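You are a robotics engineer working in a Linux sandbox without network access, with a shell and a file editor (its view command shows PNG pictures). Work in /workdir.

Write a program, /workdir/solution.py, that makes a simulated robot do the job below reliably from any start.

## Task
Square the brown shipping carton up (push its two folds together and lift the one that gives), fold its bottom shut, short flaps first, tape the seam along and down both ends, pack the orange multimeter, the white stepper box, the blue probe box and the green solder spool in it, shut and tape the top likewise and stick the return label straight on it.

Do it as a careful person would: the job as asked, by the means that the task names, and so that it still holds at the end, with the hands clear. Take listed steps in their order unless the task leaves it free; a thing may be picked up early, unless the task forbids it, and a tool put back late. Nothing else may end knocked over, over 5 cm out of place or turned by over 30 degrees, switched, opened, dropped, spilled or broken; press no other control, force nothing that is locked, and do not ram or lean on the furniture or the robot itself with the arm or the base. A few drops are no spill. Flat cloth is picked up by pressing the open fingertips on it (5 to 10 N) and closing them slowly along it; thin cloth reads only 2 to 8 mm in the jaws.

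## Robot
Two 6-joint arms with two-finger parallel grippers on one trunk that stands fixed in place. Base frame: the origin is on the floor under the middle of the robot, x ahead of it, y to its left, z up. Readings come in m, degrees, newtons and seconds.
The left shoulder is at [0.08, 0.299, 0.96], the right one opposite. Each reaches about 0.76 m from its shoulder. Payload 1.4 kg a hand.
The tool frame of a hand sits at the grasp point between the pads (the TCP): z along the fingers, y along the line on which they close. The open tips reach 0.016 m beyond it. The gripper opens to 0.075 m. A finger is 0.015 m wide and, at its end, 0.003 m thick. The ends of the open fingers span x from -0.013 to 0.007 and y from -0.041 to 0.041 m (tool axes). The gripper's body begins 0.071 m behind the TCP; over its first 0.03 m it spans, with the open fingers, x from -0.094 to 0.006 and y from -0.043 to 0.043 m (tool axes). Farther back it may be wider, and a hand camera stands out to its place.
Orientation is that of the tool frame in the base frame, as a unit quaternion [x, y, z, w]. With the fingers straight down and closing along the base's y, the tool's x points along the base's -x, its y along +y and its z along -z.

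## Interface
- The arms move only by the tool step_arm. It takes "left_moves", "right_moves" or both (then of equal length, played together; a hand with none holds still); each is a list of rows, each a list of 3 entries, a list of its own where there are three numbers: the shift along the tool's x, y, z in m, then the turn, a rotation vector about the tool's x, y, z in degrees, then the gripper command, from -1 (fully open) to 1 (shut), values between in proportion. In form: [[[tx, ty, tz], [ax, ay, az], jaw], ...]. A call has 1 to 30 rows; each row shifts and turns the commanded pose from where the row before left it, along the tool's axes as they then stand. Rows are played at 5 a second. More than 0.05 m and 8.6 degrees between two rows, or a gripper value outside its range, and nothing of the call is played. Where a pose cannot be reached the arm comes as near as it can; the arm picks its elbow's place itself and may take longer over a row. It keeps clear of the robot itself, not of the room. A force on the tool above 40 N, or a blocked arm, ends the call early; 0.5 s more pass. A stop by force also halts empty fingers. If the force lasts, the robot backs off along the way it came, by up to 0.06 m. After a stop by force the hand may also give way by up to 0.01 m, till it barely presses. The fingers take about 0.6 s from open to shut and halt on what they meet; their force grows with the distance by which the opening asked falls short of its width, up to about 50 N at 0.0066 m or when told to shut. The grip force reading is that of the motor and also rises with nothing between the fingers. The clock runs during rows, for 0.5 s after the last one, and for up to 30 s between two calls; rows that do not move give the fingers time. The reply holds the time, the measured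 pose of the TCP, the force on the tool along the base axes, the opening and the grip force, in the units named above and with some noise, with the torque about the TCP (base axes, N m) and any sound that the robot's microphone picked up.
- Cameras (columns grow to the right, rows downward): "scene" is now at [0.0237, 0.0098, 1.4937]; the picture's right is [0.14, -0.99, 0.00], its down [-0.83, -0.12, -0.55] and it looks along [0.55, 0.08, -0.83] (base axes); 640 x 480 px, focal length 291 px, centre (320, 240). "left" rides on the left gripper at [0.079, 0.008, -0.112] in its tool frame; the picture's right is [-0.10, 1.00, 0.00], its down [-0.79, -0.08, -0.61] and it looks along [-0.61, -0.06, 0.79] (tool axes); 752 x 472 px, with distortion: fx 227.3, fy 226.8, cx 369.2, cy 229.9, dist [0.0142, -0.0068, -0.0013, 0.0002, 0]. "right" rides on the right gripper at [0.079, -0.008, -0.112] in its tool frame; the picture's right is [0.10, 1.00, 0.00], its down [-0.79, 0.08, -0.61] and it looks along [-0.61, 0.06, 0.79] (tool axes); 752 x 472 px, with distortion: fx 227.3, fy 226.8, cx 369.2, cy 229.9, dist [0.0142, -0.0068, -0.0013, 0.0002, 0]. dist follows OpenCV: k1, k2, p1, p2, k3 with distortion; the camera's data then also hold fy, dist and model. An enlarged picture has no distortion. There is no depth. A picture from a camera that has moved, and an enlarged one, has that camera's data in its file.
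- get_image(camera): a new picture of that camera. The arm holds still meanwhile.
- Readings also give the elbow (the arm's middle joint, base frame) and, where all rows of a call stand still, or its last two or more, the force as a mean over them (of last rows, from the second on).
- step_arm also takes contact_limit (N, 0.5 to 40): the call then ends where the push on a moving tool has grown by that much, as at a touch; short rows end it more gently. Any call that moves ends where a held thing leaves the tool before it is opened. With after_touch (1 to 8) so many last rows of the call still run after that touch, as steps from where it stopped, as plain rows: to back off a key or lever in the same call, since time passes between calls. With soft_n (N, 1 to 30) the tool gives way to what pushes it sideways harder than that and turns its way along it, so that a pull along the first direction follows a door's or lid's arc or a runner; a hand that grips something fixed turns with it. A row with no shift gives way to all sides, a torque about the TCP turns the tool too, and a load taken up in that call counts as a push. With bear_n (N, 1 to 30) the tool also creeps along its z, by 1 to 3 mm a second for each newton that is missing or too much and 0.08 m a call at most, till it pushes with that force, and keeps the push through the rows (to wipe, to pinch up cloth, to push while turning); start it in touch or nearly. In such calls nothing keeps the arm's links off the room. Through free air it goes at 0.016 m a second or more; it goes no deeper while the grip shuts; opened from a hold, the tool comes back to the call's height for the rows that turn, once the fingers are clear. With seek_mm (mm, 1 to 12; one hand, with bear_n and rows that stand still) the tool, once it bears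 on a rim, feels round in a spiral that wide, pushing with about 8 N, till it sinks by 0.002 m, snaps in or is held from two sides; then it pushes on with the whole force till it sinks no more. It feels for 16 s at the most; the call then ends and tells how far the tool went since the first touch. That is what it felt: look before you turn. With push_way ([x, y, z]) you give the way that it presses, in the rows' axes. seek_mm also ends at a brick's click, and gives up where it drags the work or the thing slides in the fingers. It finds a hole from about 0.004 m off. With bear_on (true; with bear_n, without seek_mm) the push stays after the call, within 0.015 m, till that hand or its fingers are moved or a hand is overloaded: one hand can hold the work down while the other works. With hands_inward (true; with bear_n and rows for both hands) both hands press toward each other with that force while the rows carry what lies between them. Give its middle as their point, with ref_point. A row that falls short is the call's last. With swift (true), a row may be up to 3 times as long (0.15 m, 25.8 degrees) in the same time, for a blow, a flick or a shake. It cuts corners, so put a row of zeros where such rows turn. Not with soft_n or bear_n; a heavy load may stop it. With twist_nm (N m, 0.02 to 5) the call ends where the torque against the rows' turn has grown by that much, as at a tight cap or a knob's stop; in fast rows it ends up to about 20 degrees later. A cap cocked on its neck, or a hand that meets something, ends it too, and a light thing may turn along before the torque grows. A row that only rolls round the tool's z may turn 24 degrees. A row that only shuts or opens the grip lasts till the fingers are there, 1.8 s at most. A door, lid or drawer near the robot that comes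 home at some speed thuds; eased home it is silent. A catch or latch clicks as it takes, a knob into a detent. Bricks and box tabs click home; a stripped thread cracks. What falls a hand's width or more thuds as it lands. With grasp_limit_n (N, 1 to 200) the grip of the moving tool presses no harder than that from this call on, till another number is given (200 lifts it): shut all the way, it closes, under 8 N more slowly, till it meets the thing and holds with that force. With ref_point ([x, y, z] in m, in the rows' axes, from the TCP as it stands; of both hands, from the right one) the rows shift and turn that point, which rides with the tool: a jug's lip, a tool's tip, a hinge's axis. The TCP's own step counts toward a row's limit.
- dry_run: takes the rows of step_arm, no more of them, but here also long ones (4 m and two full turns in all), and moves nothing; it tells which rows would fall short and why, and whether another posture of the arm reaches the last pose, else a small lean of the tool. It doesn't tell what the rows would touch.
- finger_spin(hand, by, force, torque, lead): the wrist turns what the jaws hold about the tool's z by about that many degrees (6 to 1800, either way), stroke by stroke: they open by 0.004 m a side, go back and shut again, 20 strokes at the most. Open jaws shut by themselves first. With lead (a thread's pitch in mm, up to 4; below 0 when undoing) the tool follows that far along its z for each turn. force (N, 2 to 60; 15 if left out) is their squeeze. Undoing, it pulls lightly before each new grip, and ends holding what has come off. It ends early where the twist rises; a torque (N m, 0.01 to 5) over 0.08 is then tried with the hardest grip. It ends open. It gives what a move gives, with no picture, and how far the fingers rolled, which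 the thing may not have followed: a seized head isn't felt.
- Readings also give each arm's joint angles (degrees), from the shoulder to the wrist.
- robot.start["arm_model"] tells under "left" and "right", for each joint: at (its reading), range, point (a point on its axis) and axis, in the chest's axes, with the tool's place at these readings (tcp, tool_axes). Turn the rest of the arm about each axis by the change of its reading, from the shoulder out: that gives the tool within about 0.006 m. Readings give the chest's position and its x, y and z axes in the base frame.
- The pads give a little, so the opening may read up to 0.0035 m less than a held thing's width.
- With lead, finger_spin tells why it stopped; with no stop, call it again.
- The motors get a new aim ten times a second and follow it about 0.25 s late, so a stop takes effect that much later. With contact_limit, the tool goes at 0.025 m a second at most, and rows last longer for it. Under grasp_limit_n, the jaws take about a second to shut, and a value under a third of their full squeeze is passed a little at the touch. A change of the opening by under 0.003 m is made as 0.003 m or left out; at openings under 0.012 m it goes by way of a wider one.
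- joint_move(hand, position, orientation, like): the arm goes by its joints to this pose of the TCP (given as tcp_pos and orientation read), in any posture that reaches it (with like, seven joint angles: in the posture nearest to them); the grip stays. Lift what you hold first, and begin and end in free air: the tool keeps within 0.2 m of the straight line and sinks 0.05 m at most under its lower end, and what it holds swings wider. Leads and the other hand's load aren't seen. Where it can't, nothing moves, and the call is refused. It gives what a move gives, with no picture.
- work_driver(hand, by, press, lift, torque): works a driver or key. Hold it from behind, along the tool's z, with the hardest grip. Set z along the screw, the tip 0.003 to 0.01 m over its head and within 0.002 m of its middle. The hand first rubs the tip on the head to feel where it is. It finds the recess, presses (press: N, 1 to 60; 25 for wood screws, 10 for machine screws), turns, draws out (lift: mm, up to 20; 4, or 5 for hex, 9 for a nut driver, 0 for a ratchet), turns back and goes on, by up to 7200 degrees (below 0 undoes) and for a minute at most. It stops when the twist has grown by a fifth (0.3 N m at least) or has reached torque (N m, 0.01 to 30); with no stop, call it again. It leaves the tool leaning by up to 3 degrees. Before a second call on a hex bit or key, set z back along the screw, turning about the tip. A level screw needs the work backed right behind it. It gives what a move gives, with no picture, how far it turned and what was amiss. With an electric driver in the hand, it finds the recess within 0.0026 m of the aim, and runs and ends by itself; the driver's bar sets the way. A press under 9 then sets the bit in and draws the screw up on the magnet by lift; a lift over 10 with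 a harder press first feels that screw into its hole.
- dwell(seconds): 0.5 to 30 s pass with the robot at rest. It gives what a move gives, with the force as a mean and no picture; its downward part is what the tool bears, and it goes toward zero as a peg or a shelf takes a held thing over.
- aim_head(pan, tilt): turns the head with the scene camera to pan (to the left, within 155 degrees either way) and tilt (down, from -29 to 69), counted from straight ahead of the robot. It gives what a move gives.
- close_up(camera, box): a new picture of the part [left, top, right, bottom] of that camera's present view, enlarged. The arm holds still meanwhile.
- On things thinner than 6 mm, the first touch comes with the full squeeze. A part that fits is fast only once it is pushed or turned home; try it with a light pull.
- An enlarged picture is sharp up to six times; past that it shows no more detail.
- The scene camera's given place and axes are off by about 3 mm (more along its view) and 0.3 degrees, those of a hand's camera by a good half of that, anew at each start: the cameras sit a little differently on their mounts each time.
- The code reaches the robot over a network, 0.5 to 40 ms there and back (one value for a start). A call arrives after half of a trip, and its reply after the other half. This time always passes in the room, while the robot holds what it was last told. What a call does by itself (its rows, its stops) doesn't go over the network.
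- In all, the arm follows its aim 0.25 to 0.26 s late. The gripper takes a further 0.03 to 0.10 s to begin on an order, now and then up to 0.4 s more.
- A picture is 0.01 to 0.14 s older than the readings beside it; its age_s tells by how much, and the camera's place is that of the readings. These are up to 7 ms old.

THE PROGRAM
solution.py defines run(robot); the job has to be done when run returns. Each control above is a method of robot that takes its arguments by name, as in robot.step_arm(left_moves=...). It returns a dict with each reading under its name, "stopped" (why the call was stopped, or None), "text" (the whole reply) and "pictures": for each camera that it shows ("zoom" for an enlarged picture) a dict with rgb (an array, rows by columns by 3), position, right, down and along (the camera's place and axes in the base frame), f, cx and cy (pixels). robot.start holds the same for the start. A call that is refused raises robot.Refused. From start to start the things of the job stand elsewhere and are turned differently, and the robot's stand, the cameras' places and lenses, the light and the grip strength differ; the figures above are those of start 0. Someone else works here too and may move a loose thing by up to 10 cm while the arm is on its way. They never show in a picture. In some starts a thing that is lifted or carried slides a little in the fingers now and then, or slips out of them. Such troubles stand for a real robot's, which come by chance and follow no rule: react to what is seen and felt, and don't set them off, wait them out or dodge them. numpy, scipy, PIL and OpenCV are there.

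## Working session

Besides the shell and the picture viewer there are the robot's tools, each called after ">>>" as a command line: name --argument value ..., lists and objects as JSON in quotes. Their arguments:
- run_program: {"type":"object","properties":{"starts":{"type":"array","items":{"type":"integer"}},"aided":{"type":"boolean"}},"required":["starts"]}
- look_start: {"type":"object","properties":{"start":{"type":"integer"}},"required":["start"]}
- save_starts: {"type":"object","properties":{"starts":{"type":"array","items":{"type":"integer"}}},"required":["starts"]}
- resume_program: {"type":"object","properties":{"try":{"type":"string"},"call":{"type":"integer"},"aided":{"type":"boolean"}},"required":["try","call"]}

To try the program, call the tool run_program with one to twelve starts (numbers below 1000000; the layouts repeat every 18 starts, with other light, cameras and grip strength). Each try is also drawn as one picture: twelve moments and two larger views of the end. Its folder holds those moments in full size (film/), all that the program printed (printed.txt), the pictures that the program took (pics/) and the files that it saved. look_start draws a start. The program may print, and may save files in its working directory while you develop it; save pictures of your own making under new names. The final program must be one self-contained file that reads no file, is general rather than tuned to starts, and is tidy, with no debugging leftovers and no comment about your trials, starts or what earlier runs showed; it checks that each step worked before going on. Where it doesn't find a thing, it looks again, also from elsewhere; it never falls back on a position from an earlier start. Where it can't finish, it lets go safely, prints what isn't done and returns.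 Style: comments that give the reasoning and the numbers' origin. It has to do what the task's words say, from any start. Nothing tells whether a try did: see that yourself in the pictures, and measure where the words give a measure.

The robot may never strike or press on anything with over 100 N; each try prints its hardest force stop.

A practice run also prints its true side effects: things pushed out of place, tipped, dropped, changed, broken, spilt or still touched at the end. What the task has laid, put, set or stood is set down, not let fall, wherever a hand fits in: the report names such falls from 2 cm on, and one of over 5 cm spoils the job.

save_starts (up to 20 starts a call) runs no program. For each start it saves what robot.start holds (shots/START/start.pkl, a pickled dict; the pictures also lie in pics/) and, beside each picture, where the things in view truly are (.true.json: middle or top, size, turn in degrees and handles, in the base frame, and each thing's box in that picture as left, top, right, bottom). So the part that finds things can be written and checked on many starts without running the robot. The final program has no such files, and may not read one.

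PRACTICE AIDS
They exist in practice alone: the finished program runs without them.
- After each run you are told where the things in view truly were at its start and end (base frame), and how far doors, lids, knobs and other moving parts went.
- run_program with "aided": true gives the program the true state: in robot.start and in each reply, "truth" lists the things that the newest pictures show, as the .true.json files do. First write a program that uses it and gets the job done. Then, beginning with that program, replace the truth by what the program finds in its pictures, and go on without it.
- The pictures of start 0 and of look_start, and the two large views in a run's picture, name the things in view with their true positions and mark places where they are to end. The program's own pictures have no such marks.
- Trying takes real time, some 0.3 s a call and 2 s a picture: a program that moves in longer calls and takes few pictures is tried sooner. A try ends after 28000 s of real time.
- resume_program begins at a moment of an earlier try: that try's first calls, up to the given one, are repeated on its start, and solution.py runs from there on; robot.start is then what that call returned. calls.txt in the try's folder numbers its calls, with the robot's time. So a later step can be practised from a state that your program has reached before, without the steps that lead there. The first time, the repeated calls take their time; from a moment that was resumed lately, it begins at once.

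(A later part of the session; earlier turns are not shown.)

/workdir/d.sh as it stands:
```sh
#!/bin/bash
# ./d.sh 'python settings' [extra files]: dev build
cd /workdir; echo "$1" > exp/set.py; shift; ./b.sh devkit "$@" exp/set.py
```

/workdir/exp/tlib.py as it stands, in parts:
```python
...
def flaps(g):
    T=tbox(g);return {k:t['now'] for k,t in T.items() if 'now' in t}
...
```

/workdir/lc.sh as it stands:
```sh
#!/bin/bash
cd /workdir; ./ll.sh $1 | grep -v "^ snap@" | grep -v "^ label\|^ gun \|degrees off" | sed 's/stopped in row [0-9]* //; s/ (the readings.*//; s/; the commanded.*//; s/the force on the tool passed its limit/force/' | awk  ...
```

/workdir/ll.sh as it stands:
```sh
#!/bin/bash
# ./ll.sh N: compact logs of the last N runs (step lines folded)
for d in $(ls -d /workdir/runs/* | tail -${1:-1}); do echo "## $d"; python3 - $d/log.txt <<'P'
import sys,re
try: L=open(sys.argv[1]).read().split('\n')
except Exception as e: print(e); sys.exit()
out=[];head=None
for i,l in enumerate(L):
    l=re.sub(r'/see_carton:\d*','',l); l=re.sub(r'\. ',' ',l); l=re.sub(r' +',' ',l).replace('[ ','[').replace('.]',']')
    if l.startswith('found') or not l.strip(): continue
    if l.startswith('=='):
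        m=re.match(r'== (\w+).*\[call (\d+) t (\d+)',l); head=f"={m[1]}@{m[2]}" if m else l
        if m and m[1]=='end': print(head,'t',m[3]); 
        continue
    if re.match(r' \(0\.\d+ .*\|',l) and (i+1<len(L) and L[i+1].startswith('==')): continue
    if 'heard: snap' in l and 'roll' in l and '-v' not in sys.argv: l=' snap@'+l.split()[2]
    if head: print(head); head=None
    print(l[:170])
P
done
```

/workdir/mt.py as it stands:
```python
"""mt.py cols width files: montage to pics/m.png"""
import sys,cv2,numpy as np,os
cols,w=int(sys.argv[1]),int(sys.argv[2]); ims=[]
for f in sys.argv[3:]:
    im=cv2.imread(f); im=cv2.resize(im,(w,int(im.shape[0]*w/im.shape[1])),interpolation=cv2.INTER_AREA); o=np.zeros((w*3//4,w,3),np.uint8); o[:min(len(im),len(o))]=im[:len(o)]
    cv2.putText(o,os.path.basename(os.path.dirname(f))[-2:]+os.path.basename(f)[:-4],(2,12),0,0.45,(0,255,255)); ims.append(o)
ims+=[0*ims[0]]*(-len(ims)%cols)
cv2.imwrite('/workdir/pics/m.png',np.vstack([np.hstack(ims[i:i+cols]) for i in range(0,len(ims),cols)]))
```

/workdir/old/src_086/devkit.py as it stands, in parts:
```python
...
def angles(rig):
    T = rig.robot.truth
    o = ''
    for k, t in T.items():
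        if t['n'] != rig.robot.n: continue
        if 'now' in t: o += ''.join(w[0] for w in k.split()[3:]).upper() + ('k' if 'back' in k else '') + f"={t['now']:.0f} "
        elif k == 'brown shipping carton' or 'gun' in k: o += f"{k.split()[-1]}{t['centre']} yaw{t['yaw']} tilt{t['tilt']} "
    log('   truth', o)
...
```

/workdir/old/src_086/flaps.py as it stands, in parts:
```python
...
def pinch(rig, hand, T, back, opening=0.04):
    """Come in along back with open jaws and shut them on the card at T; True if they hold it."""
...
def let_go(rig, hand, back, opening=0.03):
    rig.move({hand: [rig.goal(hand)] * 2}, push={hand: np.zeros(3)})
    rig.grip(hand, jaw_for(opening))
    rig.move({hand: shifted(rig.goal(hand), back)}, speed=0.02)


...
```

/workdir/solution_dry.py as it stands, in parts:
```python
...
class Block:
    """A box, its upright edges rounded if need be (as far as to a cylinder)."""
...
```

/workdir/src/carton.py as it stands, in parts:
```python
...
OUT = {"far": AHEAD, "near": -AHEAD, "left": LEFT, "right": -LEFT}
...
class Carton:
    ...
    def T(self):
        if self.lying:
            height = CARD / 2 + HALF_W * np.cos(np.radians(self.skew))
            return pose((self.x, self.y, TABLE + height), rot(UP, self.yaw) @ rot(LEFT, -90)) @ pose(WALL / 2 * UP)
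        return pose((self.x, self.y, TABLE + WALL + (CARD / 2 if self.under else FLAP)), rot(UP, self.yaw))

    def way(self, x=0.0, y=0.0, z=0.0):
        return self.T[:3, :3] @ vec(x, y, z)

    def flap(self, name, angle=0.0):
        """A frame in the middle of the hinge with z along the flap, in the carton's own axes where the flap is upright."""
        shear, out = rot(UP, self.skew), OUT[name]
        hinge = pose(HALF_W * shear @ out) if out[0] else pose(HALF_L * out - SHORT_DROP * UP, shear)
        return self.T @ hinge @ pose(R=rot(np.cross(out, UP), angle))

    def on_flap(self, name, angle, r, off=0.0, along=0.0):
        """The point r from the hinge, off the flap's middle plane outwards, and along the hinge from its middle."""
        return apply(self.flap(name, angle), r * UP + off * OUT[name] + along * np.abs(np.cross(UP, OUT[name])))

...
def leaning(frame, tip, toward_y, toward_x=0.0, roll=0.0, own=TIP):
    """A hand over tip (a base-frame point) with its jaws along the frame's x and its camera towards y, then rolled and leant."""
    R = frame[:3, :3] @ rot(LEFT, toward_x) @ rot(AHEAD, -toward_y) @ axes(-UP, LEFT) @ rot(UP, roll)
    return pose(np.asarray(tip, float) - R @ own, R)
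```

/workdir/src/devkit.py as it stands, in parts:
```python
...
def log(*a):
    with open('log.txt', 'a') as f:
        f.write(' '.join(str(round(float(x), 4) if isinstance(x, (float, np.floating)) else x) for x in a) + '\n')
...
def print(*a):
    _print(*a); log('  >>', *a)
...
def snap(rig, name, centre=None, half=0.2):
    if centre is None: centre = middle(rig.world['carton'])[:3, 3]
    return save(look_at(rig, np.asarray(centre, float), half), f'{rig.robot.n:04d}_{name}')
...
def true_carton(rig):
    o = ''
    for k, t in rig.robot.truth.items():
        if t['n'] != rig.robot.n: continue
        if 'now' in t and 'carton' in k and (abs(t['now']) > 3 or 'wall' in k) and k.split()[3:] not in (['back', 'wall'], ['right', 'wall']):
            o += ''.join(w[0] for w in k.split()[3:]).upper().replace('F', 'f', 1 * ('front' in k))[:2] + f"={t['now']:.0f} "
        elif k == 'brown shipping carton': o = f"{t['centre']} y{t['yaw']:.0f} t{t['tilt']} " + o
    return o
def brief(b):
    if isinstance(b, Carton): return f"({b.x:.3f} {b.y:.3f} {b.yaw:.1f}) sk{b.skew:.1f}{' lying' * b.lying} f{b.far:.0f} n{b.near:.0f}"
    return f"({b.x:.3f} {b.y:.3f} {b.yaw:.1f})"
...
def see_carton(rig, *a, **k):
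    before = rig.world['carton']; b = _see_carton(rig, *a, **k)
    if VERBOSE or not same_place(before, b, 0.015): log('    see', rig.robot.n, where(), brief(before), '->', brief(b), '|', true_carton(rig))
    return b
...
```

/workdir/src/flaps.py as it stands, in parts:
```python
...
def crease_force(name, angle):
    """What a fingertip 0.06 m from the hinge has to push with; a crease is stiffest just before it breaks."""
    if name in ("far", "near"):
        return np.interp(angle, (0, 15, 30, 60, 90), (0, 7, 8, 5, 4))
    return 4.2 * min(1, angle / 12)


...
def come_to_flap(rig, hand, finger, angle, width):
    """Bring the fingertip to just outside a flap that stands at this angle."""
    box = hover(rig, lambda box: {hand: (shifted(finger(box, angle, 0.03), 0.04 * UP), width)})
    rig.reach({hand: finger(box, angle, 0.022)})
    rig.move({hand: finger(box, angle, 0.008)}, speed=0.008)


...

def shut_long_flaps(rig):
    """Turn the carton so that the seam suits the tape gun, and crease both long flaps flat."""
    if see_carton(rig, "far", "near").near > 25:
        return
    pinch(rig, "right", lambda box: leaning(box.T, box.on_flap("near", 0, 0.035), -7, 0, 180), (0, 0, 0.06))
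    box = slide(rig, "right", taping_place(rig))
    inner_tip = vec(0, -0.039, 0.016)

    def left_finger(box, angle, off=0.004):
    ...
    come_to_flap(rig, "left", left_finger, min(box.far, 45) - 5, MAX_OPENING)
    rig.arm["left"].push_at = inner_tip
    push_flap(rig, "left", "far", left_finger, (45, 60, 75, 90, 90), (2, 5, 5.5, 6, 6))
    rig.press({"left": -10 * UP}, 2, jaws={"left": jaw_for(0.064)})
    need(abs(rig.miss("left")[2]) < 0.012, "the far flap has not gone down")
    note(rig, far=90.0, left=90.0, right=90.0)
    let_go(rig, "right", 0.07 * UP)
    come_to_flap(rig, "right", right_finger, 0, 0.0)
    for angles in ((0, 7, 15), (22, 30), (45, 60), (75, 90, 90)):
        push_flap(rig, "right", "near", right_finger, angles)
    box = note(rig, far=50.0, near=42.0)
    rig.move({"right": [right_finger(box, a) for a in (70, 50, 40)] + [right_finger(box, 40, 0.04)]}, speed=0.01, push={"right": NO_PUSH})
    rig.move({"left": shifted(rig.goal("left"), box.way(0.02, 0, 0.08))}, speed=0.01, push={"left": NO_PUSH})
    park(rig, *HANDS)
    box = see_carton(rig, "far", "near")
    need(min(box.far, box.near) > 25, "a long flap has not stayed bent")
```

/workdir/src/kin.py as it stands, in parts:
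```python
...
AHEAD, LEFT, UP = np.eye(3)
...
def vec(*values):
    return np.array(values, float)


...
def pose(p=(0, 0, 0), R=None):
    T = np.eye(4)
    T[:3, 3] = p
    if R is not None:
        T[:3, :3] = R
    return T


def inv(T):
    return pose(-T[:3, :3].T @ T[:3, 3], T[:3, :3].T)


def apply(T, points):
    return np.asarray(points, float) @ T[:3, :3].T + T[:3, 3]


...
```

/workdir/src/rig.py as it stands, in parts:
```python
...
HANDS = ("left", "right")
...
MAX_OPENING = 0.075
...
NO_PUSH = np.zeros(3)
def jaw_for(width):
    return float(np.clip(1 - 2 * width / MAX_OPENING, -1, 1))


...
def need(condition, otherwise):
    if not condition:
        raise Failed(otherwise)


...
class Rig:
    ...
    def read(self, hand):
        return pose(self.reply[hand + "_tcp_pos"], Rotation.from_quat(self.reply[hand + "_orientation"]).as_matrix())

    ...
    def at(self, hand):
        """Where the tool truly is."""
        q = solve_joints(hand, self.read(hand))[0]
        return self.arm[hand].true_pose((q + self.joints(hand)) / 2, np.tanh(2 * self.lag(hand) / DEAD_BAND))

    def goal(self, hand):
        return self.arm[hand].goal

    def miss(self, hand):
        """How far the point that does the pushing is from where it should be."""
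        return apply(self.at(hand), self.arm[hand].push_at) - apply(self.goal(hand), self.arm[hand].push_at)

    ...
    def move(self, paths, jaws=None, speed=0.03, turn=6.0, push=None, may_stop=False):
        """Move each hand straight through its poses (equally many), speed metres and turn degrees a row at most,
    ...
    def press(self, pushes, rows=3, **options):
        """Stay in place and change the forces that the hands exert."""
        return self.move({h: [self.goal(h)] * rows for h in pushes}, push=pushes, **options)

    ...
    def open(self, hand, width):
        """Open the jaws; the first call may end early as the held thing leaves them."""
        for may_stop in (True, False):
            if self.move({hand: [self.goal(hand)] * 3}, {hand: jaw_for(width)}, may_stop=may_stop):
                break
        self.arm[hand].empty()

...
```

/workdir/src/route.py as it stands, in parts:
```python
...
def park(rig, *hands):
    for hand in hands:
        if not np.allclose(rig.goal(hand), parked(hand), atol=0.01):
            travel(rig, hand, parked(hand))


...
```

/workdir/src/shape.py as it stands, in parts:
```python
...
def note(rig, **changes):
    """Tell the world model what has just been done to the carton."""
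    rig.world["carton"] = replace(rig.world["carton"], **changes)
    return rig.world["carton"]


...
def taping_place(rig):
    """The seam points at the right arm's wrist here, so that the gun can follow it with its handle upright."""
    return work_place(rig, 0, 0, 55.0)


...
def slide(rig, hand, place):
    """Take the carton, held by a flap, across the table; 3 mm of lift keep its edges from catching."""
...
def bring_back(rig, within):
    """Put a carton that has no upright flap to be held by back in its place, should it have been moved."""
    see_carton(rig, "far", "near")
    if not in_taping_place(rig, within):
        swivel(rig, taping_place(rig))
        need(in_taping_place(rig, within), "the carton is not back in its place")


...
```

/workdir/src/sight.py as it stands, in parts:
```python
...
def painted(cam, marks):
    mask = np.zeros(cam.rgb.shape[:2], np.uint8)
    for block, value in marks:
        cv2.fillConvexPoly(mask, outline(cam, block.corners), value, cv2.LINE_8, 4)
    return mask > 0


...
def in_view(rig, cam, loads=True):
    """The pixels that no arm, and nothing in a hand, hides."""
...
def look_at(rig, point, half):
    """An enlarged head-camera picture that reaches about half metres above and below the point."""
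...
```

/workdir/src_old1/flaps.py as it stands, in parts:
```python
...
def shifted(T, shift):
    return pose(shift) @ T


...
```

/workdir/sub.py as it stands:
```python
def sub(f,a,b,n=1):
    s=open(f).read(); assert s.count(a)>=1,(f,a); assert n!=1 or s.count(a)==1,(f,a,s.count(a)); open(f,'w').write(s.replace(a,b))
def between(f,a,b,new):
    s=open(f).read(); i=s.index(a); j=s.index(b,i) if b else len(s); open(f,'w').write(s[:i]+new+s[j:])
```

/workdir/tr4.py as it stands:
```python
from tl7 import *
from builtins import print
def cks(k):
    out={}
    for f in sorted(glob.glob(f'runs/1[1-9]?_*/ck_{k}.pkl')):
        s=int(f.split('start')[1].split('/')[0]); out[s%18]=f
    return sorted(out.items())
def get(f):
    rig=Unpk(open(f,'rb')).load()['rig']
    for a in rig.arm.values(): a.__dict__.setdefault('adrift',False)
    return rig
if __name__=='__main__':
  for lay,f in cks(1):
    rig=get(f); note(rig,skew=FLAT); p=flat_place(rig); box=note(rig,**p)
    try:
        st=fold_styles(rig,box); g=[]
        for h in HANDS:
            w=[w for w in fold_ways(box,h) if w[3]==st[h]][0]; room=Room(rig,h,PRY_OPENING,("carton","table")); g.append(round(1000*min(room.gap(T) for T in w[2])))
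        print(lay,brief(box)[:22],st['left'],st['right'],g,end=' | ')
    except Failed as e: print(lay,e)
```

```bash
cd /workdir && python3 ts2.py; grep -n "blocked\|near the other" runs/13[3-8]*/log.txt | cut -c1-330; grep -n -A6 "== 14\|== 5" runs/138_start41/log.txt | cut -c1-230
```

```text
0.03 45 0 -4 gap [16, 35, 37] L [51. 52. 52.] R [  3. -13.   8.  -9.] [ 9. -7. 13. -2.]
0.045 45 0 -4 gap [21, 37, 39] L [52. 53. 53.] R [  3. -13.   8.  -9.] [ 9. -7. 13. -2.]
0.03 52 0 -4 gap [21, 37, 39] L [52. 53. 53.] R [  3. -13.   8.  -9.] [ 9. -7. 13. -2.]
0.04 50 0 -4 gap [24, 38, 40] L [52. 53. 53.] R [  3. -13.   8.  -9.] [ 9. -7. 13. -2.]
0.03 45 -0.015 -4 gap [23, 38, 41] L [51. 52. 52.] R [  2. -15.   9.  -7.] [ 7. -8. 14. -1.]
0.03 45 0 -10 gap [26, 39, 42] L [51. 52. 52.] R [  1. -20.  13.  -3.] [  6. -11.  18.   3.]
0.03 45 0 -15 gap [37, 45, 48] L [51. 52. 52.] R [ -3. -32.  17.   2.] [  2. -16.  21.   7.]
0.035 48 0 -10 gap [33, 43, 45] L [55. 57. 57.] R [  1. -20.  13.  -3.] [  6. -11.  18.   3.]
runs/134_start50/log.txt:26:  STOPPED call 329 shut_long_flaps:1735/push_flap:1639 stopped in row 3 (left hand): the arm was blocked (arm near the other arm); the commanded pose is now the meas
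runs/134_start50/log.txt:27:  >> mishap: stopped in row 3 (left hand): the arm was blocked (arm near the other arm); the commanded pose is now the measured one
runs/138_start39/log.txt:23:  STOPPED call 413 draw_strip:1934/hold_beside_seam:1899 stopped in row 4 (left hand): the arm was blocked; the commanded pose is now the measured one
runs/138_start39/log.txt:24:  >> mishap: stopped in row 4 (left hand): the arm was blocked; the commanded pose is now the measured one
runs/138_start39/log.txt:30:  STOPPED call 502 draw_strip:1934/hold_beside_seam:1899 stopped in row 4 (left hand): the arm was blocked; the commanded pose is now the measured one
runs/138_start39/log.txt:31:  >> mishap: stopped in row 4 (left hand): the arm was blocked; the commanded pose is now the measured one
runs/138_start39/log.txt:37:  STOPPED call 588 draw_strip:1934/hold_beside_seam:1899 stopped in row 4 (left hand): the arm was blocked; the commanded pose is now the measured one
runs/138_start39/log.txt:38:  >> mishap: stopped in row 4 (left hand): the arm was blocked; the commanded pose is now the measured one
runs/138_start39/log.txt:44:  STOPPED call 678 draw_strip:1934/hold_beside_seam:1899 stopped in row 4 (left hand): the arm was blocked; the commanded pose is now the measured one
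runs/138_start39/log.txt:45:  >> mishap: stopped in row 4 (left hand): the arm was blocked; the commanded pose is now the measured one
runs/138_start39/log.txt:49:FAILED: stopped in row 4 (left hand): the arm was blocked; the commanded pose is now the measured one
runs/138_start42/log.txt:14:  STOPPED call 297 shut_long_flaps:1741 stopped in row 2 (left hand): the arm was blocked; the commanded pose is now the measured one
runs/138_start42/log.txt:15:  >> mishap: stopped in row 2 (left hand): the arm was blocked; the commanded pose is now the measured one
12:== 5 crease the bottom's long flaps [call 270 t 543]
13-     (0.445 -0.030 56.7) sk-2.2 f54 n50 | [0.402, -0.092, 0.861] y-35 t90 
14-== 6 tape the bottom [call 313 t 636]
15-   gun 340 [-4.  0.  4.]
16-  NOTE 364 draw_strip:1947/roll:1913 heard: snap
17-     (0.446 -0.029 55.4) sk-2.2 f90 n90 | [0.403, -0.092, 0.861] y-35 t90 
18-== 7 tip the carton over [call 379 t 808]
--
39:== 14 crease the top's long flaps [call 758 t 1672]
40-  >> mishap: a long flap has not stayed bent
41-    at mishap [806] l: p[0.235 0.561 1.065] miss[-4.8  1.6  4.3] F[ 2.  1. -2.] w0.0639 r: p[ 0.238 -0.562  1.06 ] miss[-1.7 -2.   0.4] F[ 2. -1. -4.] w0.0
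42-     [0.487, 0.026, 0.787] y-36 t90 
43-  >> mishap: a long flap has not stayed bent
44-    at mishap [851] l: p[0.234 0.562 1.067] miss[-5.5  2.1  6.3] F[ 0.  1. -3.] w0.0639 r: p[ 0.236 -0.561  1.057] miss[-3.7 -1.5 -2.4] F[ 1.  1. -5.] w0.0
45-     [0.489, 0.029, 0.787] y-36 t90 
```

```bash
cd /workdir && cat src/tape.py
```

```text
from flaps import *

# The gun's weight in N (from the arm's sag under it) and the point where it acts.
GUN_WEIGHT, GUN_BALANCE = 4.0, vec(0.11, 0.01, 0)


def handle_grasp(tilt, along, camera_side):
    return pose((along, 0, -0.005), axes(rot(LEFT, -tilt) @ -UP, camera_side * AHEAD))


# Taping needs the camera on the roll's side of the hand. The wrist cannot turn that far where the gun is found, so
# the gun is first laid down across with the other grasp; that also clears the carton's place.
CARRY_GRASP, WORK_GRASP = handle_grasp(0, 0.02, -1), handle_grasp(15, 0.04, 1)
GUN_OPENING = 0.048
# The left hand presses the carton down with this many newtons while it is taped.
STEADYING = 11.0


def hold_gun(rig, grasp):
    """Let the arm's model know the gun in its jaws; grasp is the tool's pose in the gun's frame."""
    arm = rig.arm["right"]
    arm.hold("gun", gun_blocks(np.eye(4)), grasp)
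    arm.weight, arm.weight_at, arm.push_at = GUN_WEIGHT, apply(inv(grasp), GUN_BALANCE), apply(inv(grasp), ROLLER)


@dataclass
class HeldGun:
    """The gun as it may have slid in the jaws from its grasp: along the handle, and tipping about the pads."""
    tool: np.ndarray
    grasp: np.ndarray
    along: float = 0.0
    tipped: float = 0.0
    colour = "blue"

    @property
    def slid_grasp(self):
        return pose(self.along * AHEAD) @ self.grasp @ pose(R=rot(LEFT, self.tipped))

    def marks(self):
        return gun_marks(self.tool @ inv(self.slid_grasp))[-1:]


def see_held_gun(rig):
    """Measure how the gun sits in the jaws from the blue hub of its roll, which fills the hand camera's view."""
    cam, gun = rig.look("right"), HeldGun(rig.at("right"), WORK_GRASP)
    seen = closed(tint(rig, cam, "blue", None) > 0.4, 3) > 0
    for blurs in ((24, 12), (8, 4), (4, 2)):
        # Only the roll round the hub is sure not to be blue.
        known = grown(drawn(cam, gun), 20) & cam.rgb.any(-1)
        gun = fit(cam, seen, known, gun, dict(along=0.001, tipped=0.5), blurs)
    roller = np.linalg.norm(apply(inv(gun.slid_grasp), ROLLER) - apply(inv(WORK_GRASP), ROLLER))
    need(agreement(drawn(cam, gun), seen, known, 6) > GOOD_MATCH and roller < 0.025, "the tape gun has slid in the jaws")
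    hold_gun(rig, gun.slid_grasp)


def take_gun(rig, grasp):
    find(rig, "gun")
    gun, _ = go_down_on(rig, "right", "gun", lambda gun: grasp, lambda gun, grasp: gun.T @ grasp, GUN_OPENING)
    need(abs(rig.shut("right") - HANDLE_WIDTH) < 0.004, "the right hand has missed the tape gun")
    hold_gun(rig, grasp)
    rig.gun_home = rig.gun_home or gun
    del rig.world["gun"]
    rig.move({"right": shifted(gun.T @ grasp, 0.04 * UP)}, speed=0.008)


def put_gun(rig, gun):
    travel(rig, "right", shifted(gun.T @ rig.arm["right"].grasp, 0.04 * UP), speed=0.025)
    need(abs(rig.width("right") - HANDLE_WIDTH) < 0.004, "the tape gun has slipped out")
    T = gun.T @ rig.arm["right"].grasp
    rig.reach({"right": [shifted(T, 0.02 * UP), shifted(T, 0.002 * UP)]}, speed=0.008)
    rig.arm["right"].weight = 0.0
    rig.move({"right": [T] * 3})
    rig.open("right", GUN_OPENING)
    rig.world["gun"] = gun
    rig.move({"right": shifted(rig.goal("right"), 0.07 * UP)})
    park(rig, "right")


def gun_place(rig, guns, grasps, others):
    """The best of these (cost, gun) that has room among the others and that the hand can take by all the grasps."""
    ways = []
    for cost, gun in guns:
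        poses = [shifted(gun.T @ grasp, up * UP) for grasp in grasps for up in (0, 0.06)]
        if on_table(rig, *apply(gun.T, ROLL)[:2], 0.9 * ROLL_RADIUS) and min(rig.arm["right"].margin(T) for T in poses) > 1:
            gap = apart(gun, others)
            if gap > 0.006:
                for_arm = min(clearance(arm_balls("right", T, hand_balls("right", GUN_OPENING)), others) for T in poses[::2])
                ways.append((cost + 600 * max(0, 0.025 - gap) + 400 * max(0, 0.012 - for_arm), "right", poses, gun))
    return best_way(rig, ways, GUN_OPENING, skip=("gun", "carton", "table"), enough=(10, 0.012))


def gun_rest(rig):
    """A place for the gun that is clear of all the places that the carton will take."""
    box = replace(rig.world["carton"], lying=False)
    cartons = [replace(box, **work_place(rig, 0, 0, yaw)) for yaw in (-38, 0, 20, 38, 55)] + [replace(box, **tumble_place(rig))]
    guns = [(0.0, Gun(x, y, yaw)) for x, y, yaw in product(np.arange(0.26, 0.51, 0.02), np.arange(-0.54, -0.17, 0.02), (-100, -85, -70, -56, -46, 40, 52, 64, 76, 88))]
    gun = gun_place(rig, guns, (CARRY_GRASP, WORK_GRASP), on_top(rig.world, "gun", "carton") + [block for box in cartons for block in box.blocks()])
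    need(gun, "there is no free place for the tape gun")
    return gun


def lay_gun_ready(rig):
    rest = gun_rest(rig)
    take_gun(rig, CARRY_GRASP)
    put_gun(rig, rest)


def put_gun_back(rig):
    """Back to where it was found, or up to 0.03 m from there if the carton now stands too near."""
    home = rig.gun_home
    guns = [(400 * np.hypot(dx, dy) + 0.3 * abs(turn), Gun(home.x + dx, home.y + dy, home.yaw + turn))
            for dx, dy, turn in product((0, -0.015, 0.015), (0, -0.012, -0.025), (0, -5, 5))]
    gun = gun_place(rig, guns, (CARRY_GRASP,), on_top(rig.world, "gun"))
    need(gun, "the tape gun's place is taken")
    take_gun(rig, CARRY_GRASP)
    put_gun(rig, gun)
    gun = find(rig, "gun")
    need(np.linalg.norm(apply(gun.T, ROLL) - apply(home.T, ROLL)) < 0.045, "the tape gun is not back in its place")


def hold_flaps_astride(rig):
    """One left fingertip on each long flap, at the end that is taped last."""
    def fingers(box, z):
        # Up to a lean of about 30 degrees the pads' edges bear; beyond it the slick sides of the fingers do.
        return leaning(box.T, apply(box.T, (0, 0.06, z + CARD / 2)), np.interp(z, (0.005, 0.1), (28, 44)))

    box = hover(rig, lambda box: {"left": (fingers(box, 0.1), MAX_OPENING)})
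    need(in_taping_place(rig, 0.03), "the carton has been moved")
    rig.reach({"left": fingers(box, 0.065)})
    for z, force, width in ((0.04, 2, 0.075), (0.02, 6, 0.065), (0.005, 9, 0.055), (0.002, STEADYING, 0.05)):
        rig.move({"left": [fingers(box, z)] * 2}, {"left": jaw_for(width)}, speed=0.008, push={"left": -force * UP})
    need(abs(rig.miss("left")[2]) < 0.012, "the long flaps have not gone down")
    return note(rig, far=90.0, near=90.0, left=90.0, right=90.0)


def hold_beside_seam(rig, box):
    """Once the tape holds the flaps, the left hand makes way for the gun and only steadies the carton."""
    R = box.T[:3, :3] @ axes(rot(UP, 37) @ rot(LEFT, 57) @ -UP, -UP) @ rot(UP, -70)

    def fingers(z):
        return pose(apply(box.T, (0.058, 0.03, z + CARD / 2)) - R @ TIP, R)

    lift_off(rig, "left", box.way(0, 0.03, 0.04))
    rig.move({"left": fingers(0.04)}, {"left": SHUT})
    rig.reach({"left": fingers(0.012)})
    rig.move({"left": [fingers(0.002)] * 3}, speed=0.005, push={"left": -STEADYING * UP})


def draw_strip(rig, force):
    """One strip: up the far end wall, along the seam and down the near end wall. The roller bears on the walls with
    this force, and on the top with 2 N more, since friction in the big joints takes that much more of it. Tells
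    whether the tape was heard to run on all three stretches without breaking."""
    def gun_at(y, z, tilt):
        # The roller's middle is at (y, z) in the carton's frame; the handle stands upright, tilted back by tilt.
        R = box.T[:3, :3] @ rot(UP, box.skew / 2) @ rot(AHEAD, tilt) @ np.column_stack([-UP, -LEFT, -AHEAD])
        return pose(apply(box.T, (0, y, z + CARD / 2)) - R @ ROLLER, R) @ rig.arm["right"].grasp

    def roll(points, along=0.0, down=0.0, speed=0.005):
        # The left hand takes over half of the push, and the carton's friction on the table the rest.
        rig.move({"right": [gun_at(*point) for point in points], "left": [rig.goal("left")] * len(points)}, speed=speed, turn=3,
                 push={"right": box.way(0, along, -down), "left": box.way(0, -0.55 * along, -STEADYING)})

    box = hold_flaps_astride(rig)
    # The legs from the top and from the bottom meet at the wall's middle.
    end, top, leg = HALF_L + ROLLER_RADIUS, ROLLER_RADIUS - 0.002, -0.043
    travel(rig, "right", gun_at(-end - 0.02, 0.05, 5), speed=0.025)
    see_held_gun(rig)
    rig.reach({"right": [gun_at(-end - 0.02, leg + 0.01, 5), gun_at(-end - 0.008, leg, 5)]}, speed=0.01)
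    rig.sounds()
    roll([(-end, leg, 5)] * 6, along=force - 2, speed=0.004)
    roll([(-end, -0.006, 5)] * 2, along=force - 2)
    # The roller tells where the wall is now, should the carton have given way.
    gave = rig.miss("right") @ box.way(y=1) - 0.002
    box = note(rig, x=box.x + box.way(y=gave)[0], y=box.y + box.way(y=gave)[1])
    roll([(-end, -0.006, 5)] * 3)
    heard = [rig.sounds()]
    roll([(-end, top + 0.005, 5), (0.02 - end, top + 0.004, 5)])
    roll([(0.02 - end, top, 5)] * 3, down=force + 2)
    need(rig.miss("right")[2] > -0.011, "the roller has missed the top")
    roll([(-0.04, top, 5)] * 2, down=force + 2)
    hold_beside_seam(rig, box)
    roll([(0.1, top, -25)] * 2, down=force + 2, speed=0.008)
    roll([(0.112, top, -30)] * 2, down=force + 2)
    roll([(0.112, top + 0.003, -30)] * 2)
    heard.append(rig.sounds())
    # Tilted by less than 40 degrees the blade would touch the wall; by over 55 the hand would meet the trunk.
    roll([(end + 0.005, top + 0.002, -40), (end + 0.005, -0.01, -49)])
    roll([(end, -0.012, -49)] * 5, along=-force)
    roll([(end, leg - 0.003, -49)] * 2, along=-force)
    roll([(end + 0.002, leg, -49)] * 3)
    heard.append(rig.sounds())
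    # Backing off and lifting the gun draws the tape across its blade.
    roll([(end + 0.008, leg - 0.004, -49), (end + 0.035, leg, -30), (end + 0.05, -0.02, -10)])
    roll([(end + 0.05, 0.06, 5), (end + 0.05, 0.08, 5)], speed=0.01)
    lift_off(rig, "left", 0.05 * UP)
    park(rig, "left")
    return all("rip" in sounds for sounds in heard) and "snap" not in heard[1]


def tape_seam(rig):
    """The tape takes from about 4 N on. A faulty strip is covered with another, pressed harder."""
    for force in (7.0, 8.0, 9.0):
        bring_back(rig, 0.025)
        if rig.arm["right"].margin(find(rig, "gun").T @ WORK_GRASP) < 0:
            lay_gun_ready(rig)
        take_gun(rig, WORK_GRASP)
        rig.move({"right": shifted(rig.goal("right"), 0.14 * UP)}, speed=0.02)
        whole = draw_strip(rig, force)
        put_gun(rig, gun_rest(rig))
        box = see_carton(rig, "far", "near")
        if whole and min(box.far, box.near) > 75:
            note(rig, far=90.0, near=90.0)
            return
        print("the strip of tape is not whole")
    raise Failed("the tape does not hold")
```

```bash
cd /workdir && python3 mt.py 5 1500 runs/139_start39/s_032[3579]*.png runs/139_start39/s_0333_f90.png runs/139_start39/s_0346*.png runs/139_start39/s_0348*.png runs/139_start39/s_0350*.png runs/139_start39/s_0352*.png runs/139_start39/s_0355_mishap.png
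```

```text
(no output)
```

View /workdir/pics/m.png

```text
read_image /workdir/pics/m.png failed: ret.returncode=1, ret.stderr=b'convert: the picture is 7500x2250 pixels; each side may be at most 4096\n'
```

```bash
cd /workdir && python3 mt.py 5 380 runs/139_start39/s_032[3579]*.png runs/139_start39/s_0333_f90.png runs/139_start39/s_0346*.png runs/139_start39/s_0348*.png runs/139_start39/s_0350*.png runs/139_start39/s_0352*.png runs/139_start39/s_0355_mishap.png; python3 -c "
from PIL import Image; print(Image.open('/workdir/pics/m.png').size)"
```

```text
(1900, 570)
```

View /workdir/pics/m.png

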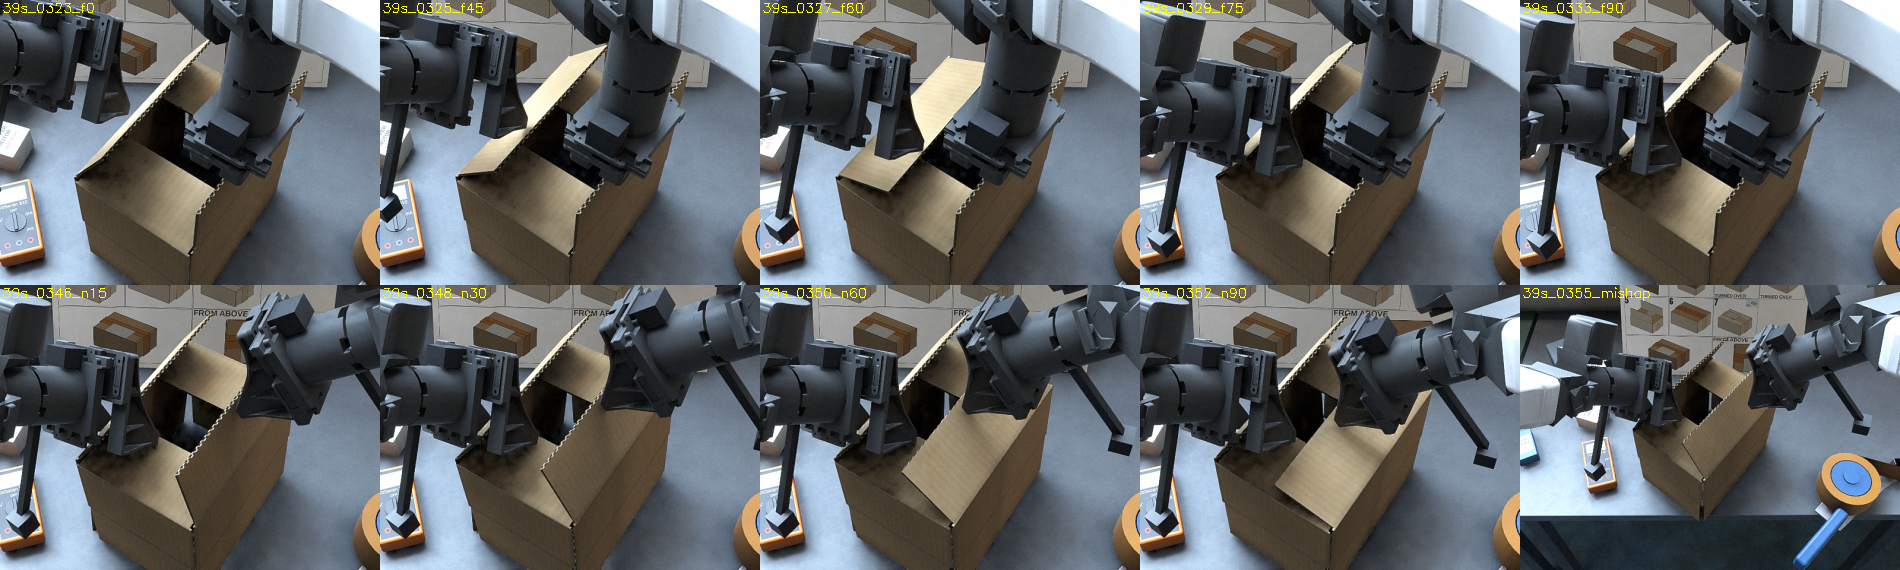

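```bash
cd /workdir && cat > e1.py <<'EOF'
from sub import *
f='src/flaps.py'
s=open(f).read()
i=s.index('def shut_long_flaps')
s=s[:i]+'''def lie_shut(rig, *names):
    """Whether these long flaps cover the gap between the short ones, where the carton's inside would look several
    times darker than the card beside it."""
    box = rig.world["carton"]
    cam = look_at(rig, box.T[:3, 3], 0.12)
    free = in_view(rig, cam)

    def light(name, y):
        patch = painted(cam, [(Block("patch", box.T @ pose(0.036 * OUT[name] + y * LEFT), (0.04, 0.03, 0)), 1)])
        return np.median(cam.rgb[patch & free if (patch & free).sum() > 50 else patch, 0])

    return all(light(name, -0.012) > 0.45 * light(name, -0.075) for name in names)


def shut_long_flaps(rig):
    """Turn the carton so that the seam suits the tape gun, and crease both long flaps flat."""
    box = see_carton(rig, "far", "near")
    upright = box.near < 20
    if upright:
        pinch(rig, "right", lambda box: leaning(box.flap("near", box.near), box.on_flap("near", box.near, 0.035), -7, 0, 180), (0, 0, 0.06))
        box = slide(rig, "right", taping_place(rig))
    else:
        bring_back(rig, 0.025)
    inner_tip = vec(0, -0.039, 0.016)

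    def left_finger(box, angle, off=0.004):
        # The fingertip keeps 0.02 m from the flap's edge until the push is straight down.
        reach = np.interp(angle, (60, 75, 90), (0.056, 0.058, 0.062))
        return leaning(box.T, box.on_flap("far", angle, reach, off, 0.035), 46, np.interp(angle, (0, 90), (10, 25)), 0, inner_tip)

    def right_finger(box, angle, off=0.005):
        return leaning(box.T, box.on_flap("near", angle, np.interp(angle, (0, 45, 90), (0.058, 0.066, 0.058)), off), -12, -45, -90)

    # The near flap jams on the short ones unless the far flap holds them right down.
    come_to_flap(rig, "left", left_finger, min(box.far, 40) - 5, MAX_OPENING)
    rig.arm["left"].push_at = inner_tip
    push_flap(rig, "left", "far", left_finger, (45, 60, 75, 90, 90), (1.5, 2.5, 4, 6, 6))
    # The outer finger comes up against the far wall, to take the push on the near flap.
    rig.press({"left": -10 * UP}, 2, jaws={"left": jaw_for(0.064)})
    need(abs(rig.miss("left")[2]) < 0.012, "the far flap has not gone down")
    note(rig, far=90.0, left=90.0, right=90.0)
    if upright:
        let_go(rig, "right", 0.07 * UP)
    come_to_flap(rig, "right", right_finger, max(0, box.near - 5), 0.0)
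    need(lie_shut(rig, "far"), "the far flap has sprung back")
    push_flap(rig, "right", "near", right_finger, [angle for angle in (0, 7, 15, 22, 30, 45, 60, 75, 90, 90) if angle > box.near - 7])
    box = note(rig, far=50.0, near=42.0)
    rig.move({"right": [right_finger(box, a) for a in (70, 50, 40)] + [right_finger(box, 40, 0.04)]}, speed=0.01, push={"right": NO_PUSH})
    rig.move({"left": shifted(rig.goal("left"), box.way(0.02, 0, 0.08))}, speed=0.01, push={"left": NO_PUSH}, may_stop=True)
    park(rig, *HANDS)
    need(see_carton(rig, "far", "near").near > 30, "the near flap has not stayed bent")
'''
open(f,'w').write(s)
EOF
python3 e1.py && cat > exp/one.py <<'EOF'
_pf = push_flap
def tell(rig, hand, name, label):
    box = rig.world['carton']; snap(rig, label, box.T[:3, 3], 0.16)
    C = inv(box.T)
    log(label, rig.robot.n, *[f"{h[0]}:{(1000*apply(C @ rig.at(h), rig.arm[h].push_at)).round()} m{(1000*C[:3,:3]@rig.miss(h)).round()}" for h in HANDS], true_carton(rig))
def push_flap(rig, hand, name, finger, angles, forces=None):
    if name == 'far':
        log(brief(rig.world['carton'])); tell(rig, hand, name, 'f0')
        for part in (slice(0,2), slice(2,3), slice(3,5)):
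            _pf(rig, hand, name, finger, angles[part], forces[part]); tell(rig, hand, name, f'f{angles[part][-1]}')
    else:
        tell(rig, hand, name, 'n0')
        for lo, hi in ((-1,15),(15,30),(30,60),(60,90)):
            A=[a for a in angles if lo<a<=hi]
            if A: _pf(rig, hand, name, finger, A); tell(rig, hand, name, f'n{A[-1]}')
EOF
./d.sh 'FROM, UNTIL, TRIES, VERBOSE = ("138_start41","14"), 14, 2, False' exp/one.py && grep -n "UNTIL" src/devkit.py | head
```

```text
4:FROM, UNTIL, TRIES, SNAPS, VERBOSE = None, 99, 3, True, False
92:    for i, (name, step) in list(enumerate(steps))[first:UNTIL + 1]:
```

```bash
cd /workdir && cat > e1.py <<'EOF'
from sub import *
sub('src/flaps.py','''    push_flap(rig, "right", "near", right_finger, [angle for angle in (0, 7, 15, 22, 30, 45, 60, 75, 90, 90) if angle > box.near - 7])
''','''    for angles in ((0, 7, 15), (22, 30), (45, 60), (75, 90, 90)):
        if angles[-1] > box.near:
            push_flap(rig, "right", "near", right_finger, np.maximum(angles, box.near - 5))
''')
sub('src/tape.py','''    need(abs(rig.miss("left")[2]) < 0.012, "the long flaps have not gone down")''','''    need(abs(rig.miss("left")[2]) < 0.012 and lie_shut(rig, "far", "near"), "the long flaps have not gone down")''')
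EOF
python3 e1.py && cat >> exp/one.py <<'EOF'
_ls = lie_shut
def lie_shut(rig, *names):
    box = rig.world["carton"]; cam = look_at(rig, box.T[:3, 3], 0.12); free = in_view(rig, cam); out=[]
    for name in names:
        for y in (-0.012,-0.075):
            patch = painted(cam, [(Block("patch", box.T @ pose(0.036 * OUT[name] + y * LEFT), (0.04, 0.03, 0)), 1)])
            out.append((round(255*float(np.median(cam.rgb[patch & free if (patch & free).sum() > 50 else patch, 0]))/255), round((patch&free).sum()/patch.sum(),1)))
    snap(rig,'shut',box.T[:3,3],0.16); log('lie_shut', [(a,float(b)) for a,b in out]); return _ls(rig,*names)
EOF
./d.sh 'FROM, UNTIL, TRIES, VERBOSE = ("138_start41","14"), 15, 2, False' exp/one.py
```

```text
(no output)
```

>>> resume_program --try "138_start41" --call 758 --aided true

```text
start 41: the program ran to its end; ended at 1973 s after 160 calls; force stops 1, the hardest at 40 N; side effects: none; picture: runs/140_start41/film.png
truly, at the start (base frame, m): brown shipping carton middle [0.34, 0.013, 0.742], turned -86.0 degrees; orange multimeter middle [0.475, 0.228, 0.755], turned -163.0 degrees; brown shipping carton inside top [0.301, 0.01, 0.818], turned -86.0 degrees; white stepper box middle [0.349, 0.25, 0.759], turned -44.0 degrees; blue probe box middle [0.374, 0.361, 0.752], turned 50.0 degrees; green solder spool middle [0.411, -0.458, 0.754], turned -84.0 degrees; return label middle [0.584, 0.27, 0.815], turned -96.0 degrees; brown shipping carton front bottom flap middle [0.256, 0.007, 0.742], turned to 0.0 degrees (shut 90.0, open 0.0); brown shipping carton left bottom flap middle [0.258, 0.042, 0.748], turned to 0.0 degrees (shut 90.0, open 0.0); brown shipping carton back bottom flap middle [0.267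, -0.143, 0.751], turned to 0.0 degrees (shut 90.0, open 0.0); brown shipping carton left wall middle [0.338, 0.048, 0.748], turned to 2.0 degrees (shut 90.0, open 0.0); brown shipping carton back wall middle [0.351, -0.137, 0.751], turned to 178.0 degrees (shut 90.0, open 0.0); brown shipping carton front top flap middle [0.424, 0.019, 0.742], turned to 0.0 degrees (shut 90.0, open 0.0); brown shipping carton left top flap middle [0.417, 0.053, 0.748], turned to 0.0 degrees (shut 90.0, open 0.0); brown shipping carton back top flap middle [0.434, -0.131, 0.751], turned to 0.0 degrees (shut 90.0, open 0.0); white sleeve middle [0.349, 0.486, 0.762], turned 90.0 degrees
truly, at the end (base frame, m): brown shipping carton middle [0.494, 0.03, 0.787], turned -37.0 degrees; orange multimeter middle [0.44, 0.018, 0.762], turned 54.0 degrees; blue probe box middle [0.521, -0.039, 0.759], turned -128.0 degrees; return label middle [0.584, 0.27, 0.815], turned -96.0 degrees; white sleeve middle [0.349, 0.564, 0.762], turned 90.0 degrees; white sleeve middle [0.349, 0.538, 0.762], turned 90.0 degrees; white sleeve middle [0.349, 0.512, 0.762], turned 90.0 degrees; white sleeve middle [0.349, 0.486, 0.762], turned 90.0 degrees; red thumb nut middle [0.308, 0.634, 0.746], turned -90.0 degrees; digit tube middle [0.407, -0.619, 0.778], turned -82.0 degrees; ball castor middle [0.394, 0.525, 0.765], turned -90.0 degrees; blue tape gun middle [0.318, -0.431, 0.769], turned 39.0 degrees; digit tube middle [0.407, -0.665, 0.778], turned -104.0 degrees; red thumb nut middle [0.359, 0.634, 0.746], turned -90.0 degrees; red thumb nut middle [0.308, 0.69, 0.746], turned -90.0 degrees; digit tube middle [0.407, -0.711, 0.778], turned -65.0 degrees
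truly, parts that move: brown shipping carton front bottom flap turns from 90 (shut) to 0 (open) degrees: 0 at the start, -19 to 90.3 on the way, 90 at the end; brown shipping carton left bottom flap turns from 90 (shut) to 0 (open) degrees: 0 at the start, 0 to 129.8 on the way, 89.7 at the end; brown shipping carton back bottom flap turns from 90 (shut) to 0 (open) degrees: 0 at the start, -13.6 to 90.3 on the way, 90 at the end; brown shipping carton left wall turns from 90 (shut) to 0 (open) degrees: 2 at the start, 2 to 135 on the way, 87.6 at the end; brown shipping carton back wall turns from 90 (shut) to 0 (open) degrees: 178 at the start, 45 to 178 on the way, 92.4 at the end; brown shipping carton front top flap turns from 90 (shut) to 0 (open) degrees: 0 at the start, -8.1 to 90.3 on the way, 52.9 at the end; brown shipping carton left top flap turns from 90 (shut) to 0 (open) degrees: 0 at the start, 0 to 115.6 on the way, 88.7 at the end; brown shipping carton back top flap turns from 90 (shut) to 0 (open) degrees: 0 at the start, -1.9 to 90.3 on the way, 51.3 at the end
mishap: the long flaps have not gone down
mishap: the long flaps have not gone down
```

```bash
cd /workdir && ./lc.sh 1; python3 mt.py 4 400 runs/140_start41/s_*shut.png runs/140_start41/s_*n15.png
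```

```text
## /workdir/runs/140_start41
=14@758 (0.449 -0.031 54.8) sk1.9 f31 n-1
f0 783 l:[55 40 52] m[-4 2 -2] r:[-80 2 34] m[-0 2 -1] [0.494, 0.031, 0.787] y-36 t90 fB=90 LB=90 BB=90 LW=88 fT=31 LT=88 RT=81 
f60 785 l:[35 33 37] m[5 -4 6] r:[-81 3 33] m[-2 2 -2] [0.493, 0.029, 0.787] y-36 t90 fB=90 LB=90 BB=90 LW=88 fT=55 LT=89 RT=86 
f75 787 l:[25 31 27] m[3 -7 8] r:[-81 3 33] m[-2 2 -2] [0.493, 0.029, 0.787] y-36 t90 fB=90 LB=90 BB=90 LW=88 fT=69 LT=89 RT=88 
f90 789 l:[17 34 7] m[2 -3 3] r:[-82 2 33] m[-3 2 -2] [0.493, 0.029, 0.787] y-36 t90 fB=90 LB=90 BB=90 LW=88 fT=90 LT=90 RT=90 
lie_shut [(160, 0.8), (165, 1.0)]
n0 803 l:[13 34 7] m[-2 -3 3] r:[-87 -1 53] m[-2 2 -5] [0.493, 0.029, 0.787] y-36 t90 fB=90 LB=90 BB=90 LW=88 fT=90 LT=90 RT=90 
n15.0 805 l:[8 36 8] m[-6 -2 4] r:[-55 -7 68] m[11 -5 8] [0.493, 0.029, 0.787] y-36 t90 fB=90 LB=90 BB=90 LW=88 fT=90 LT=90 BT=23 RT=90 
n0 806 l:[8 36 8] m[-6 -2 4] r:[-55 -7 68] m[11 -5 8] [0.493, 0.029, 0.787] y-36 t90 fB=90 LB=90 BB=90 LW=88 fT=90 LT=90 BT=23 RT=90 
n30.0 808 l:[8 36 8] m[-7 -2 4] r:[-38 -7 63] m[11 -4 6] [0.493, 0.029, 0.787] y-36 t90 fB=90 LB=90 BB=90 LW=88 fT=90 LT=90 BT=34 RT=90 
n0 809 l:[8 36 8] m[-7 -2 4] r:[-38 -7 63] m[11 -4 6] [0.493, 0.029, 0.787] y-36 t90 fB=90 LB=90 BB=90 LW=88 fT=90 LT=90 BT=35 RT=90 
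n60.0 811 l:[9 35 8] m[-5 -2 4] r:[-17 -7 41] m[8 -4 5] [0.493, 0.029, 0.787] y-36 t90 fB=90 LB=90 BB=90 LW=88 fT=90 LT=90 BT=60 
n0 812 l:[9 35 8] m[-5 -2 4] r:[-17 -7 41] m[8 -4 5] [0.493, 0.029, 0.787] y-36 t90 fB=90 LB=90 BB=90 LW=88 fT=90 LT=90 BT=60 
n90.0 814 l:[11 35 8] m[-4 -3 4] r:[-8 -7 13] m[11 -5 8] [0.493, 0.029, 0.787] y-36 t90 fB=90 LB=90 BB=90 LW=88 fT=90 LT=90 BT=84 
=15@820 lie_shut [(41, 0.0), (164, 0.1), (149, 0.6), (163, 0.9)]
 >> mishap: the long flaps have not gone down
 at mishap [851] l: p[0.389 0.005 0.851] miss[-2.3 -2 0.5] F[-1 -0 15] w0.0501 r: p[0.289 -0.439 0.945] miss[0.9 -7.4 -2.3] F[0 1 -7] w0.0219
 [0.494, 0.029, 0.787] y-37 t90 fB=90 LB=90 BB=90 LW=88 fT=90 LT=90 BT=90 
lie_shut [(40, 0.0), (165, 0.2), (150, 0.7), (163, 0.9)]
 >> mishap: the long flaps have not gone down
 at mishap [900] l: p[0.391 0.009 0.851] miss[-0.1 2.1 0.6] F[-1 -0 18] w0.0508 r: p[0.286 -0.479 0.946] miss[-2.7 -9.5 0 ] F[2 0 -8] w0.0219
 [0.493, 0.03, 0.787] y-37 t90 fB=90 LB=90 BB=90 LW=88 fT=90 LT=90 BT=90 
FAILED: the long flaps have not gone down[ WARN:0@0.034] global loadsave.cpp:275 findDecoder imread_('runs/140_start41/s_*n15.png'): can't open/read file: check file path/integrity
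Traceback (most recent call last):
  File "/workdir/mt.py", line 5, in <module>
    im=cv2.imread(f); im=cv2.resize(im,(w,int(im.shape[0]*w/im.shape[1])),interpolation=cv2.INTER_AREA); o=np.zeros((w*3//4,w,3),np.uint8); o[:min(len(im),len(o))]=im[:len(o)]
                                              ^^^^^^^^
AttributeError: 'NoneType' object has no attribute 'shape'
```

```bash
cd /workdir && cat > e1.py <<'EOF'
from sub import *
f='src/flaps.py'
between(f,'def lie_shut','def shut_long_flaps','''def lies_shut(rig, name):
    """Whether this long flap covers the gap between the short ones, where the carton's inside would look several
    times darker than the card beside it. If a hand hides the gap, nothing speaks against it."""
    box = rig.world["carton"]
    cam = look_at(rig, box.T[:3, 3], 0.12)
    free = in_view(rig, cam)
    gap, card = [cam.rgb[free & painted(cam, [(Block("patch", box.T @ pose(0.036 * OUT[name] + y * LEFT), (0.04, 0.03, 0)), 1)]), 0] for y in (-0.012, -0.075)]
    return min(len(gap), len(card)) < 200 or np.median(gap) > 0.45 * np.median(card)


''')
sub(f,'lie_shut(rig, "far")','lies_shut(rig, "far")')
sub(f,'(0, 45, 90), (0.058, 0.066, 0.058)','(0, 45, 90), (0.051, 0.058, 0.054)')
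sub(f,'(0, 7, 8, 5, 4))','(0, 7, 8, 5, 6))')
sub('src/tape.py','lie_shut(rig, "far", "near")','lies_shut(rig, "near")')
s=open('exp/one.py').read()
s=s[:s.index('_ls = ')]
s=s.replace("        tell(rig, hand, name, 'n0')\n","")
open('exp/one.py','w').write(s)
EOF
python3 e1.py; grep -n "def between" -A8 sub.py; grep -c "def shut_long_flaps" src/flaps.py; ./d.sh 'FROM, UNTIL, TRIES, VERBOSE = ("138_start39","5"), 6, 2, False' exp/one.py
```

```text
3:def between(f,a,b,new):
4-    s=open(f).read(); i=s.index(a); j=s.index(b,i) if b else len(s); open(f,'w').write(s[:i]+new+s[j:])
1
```

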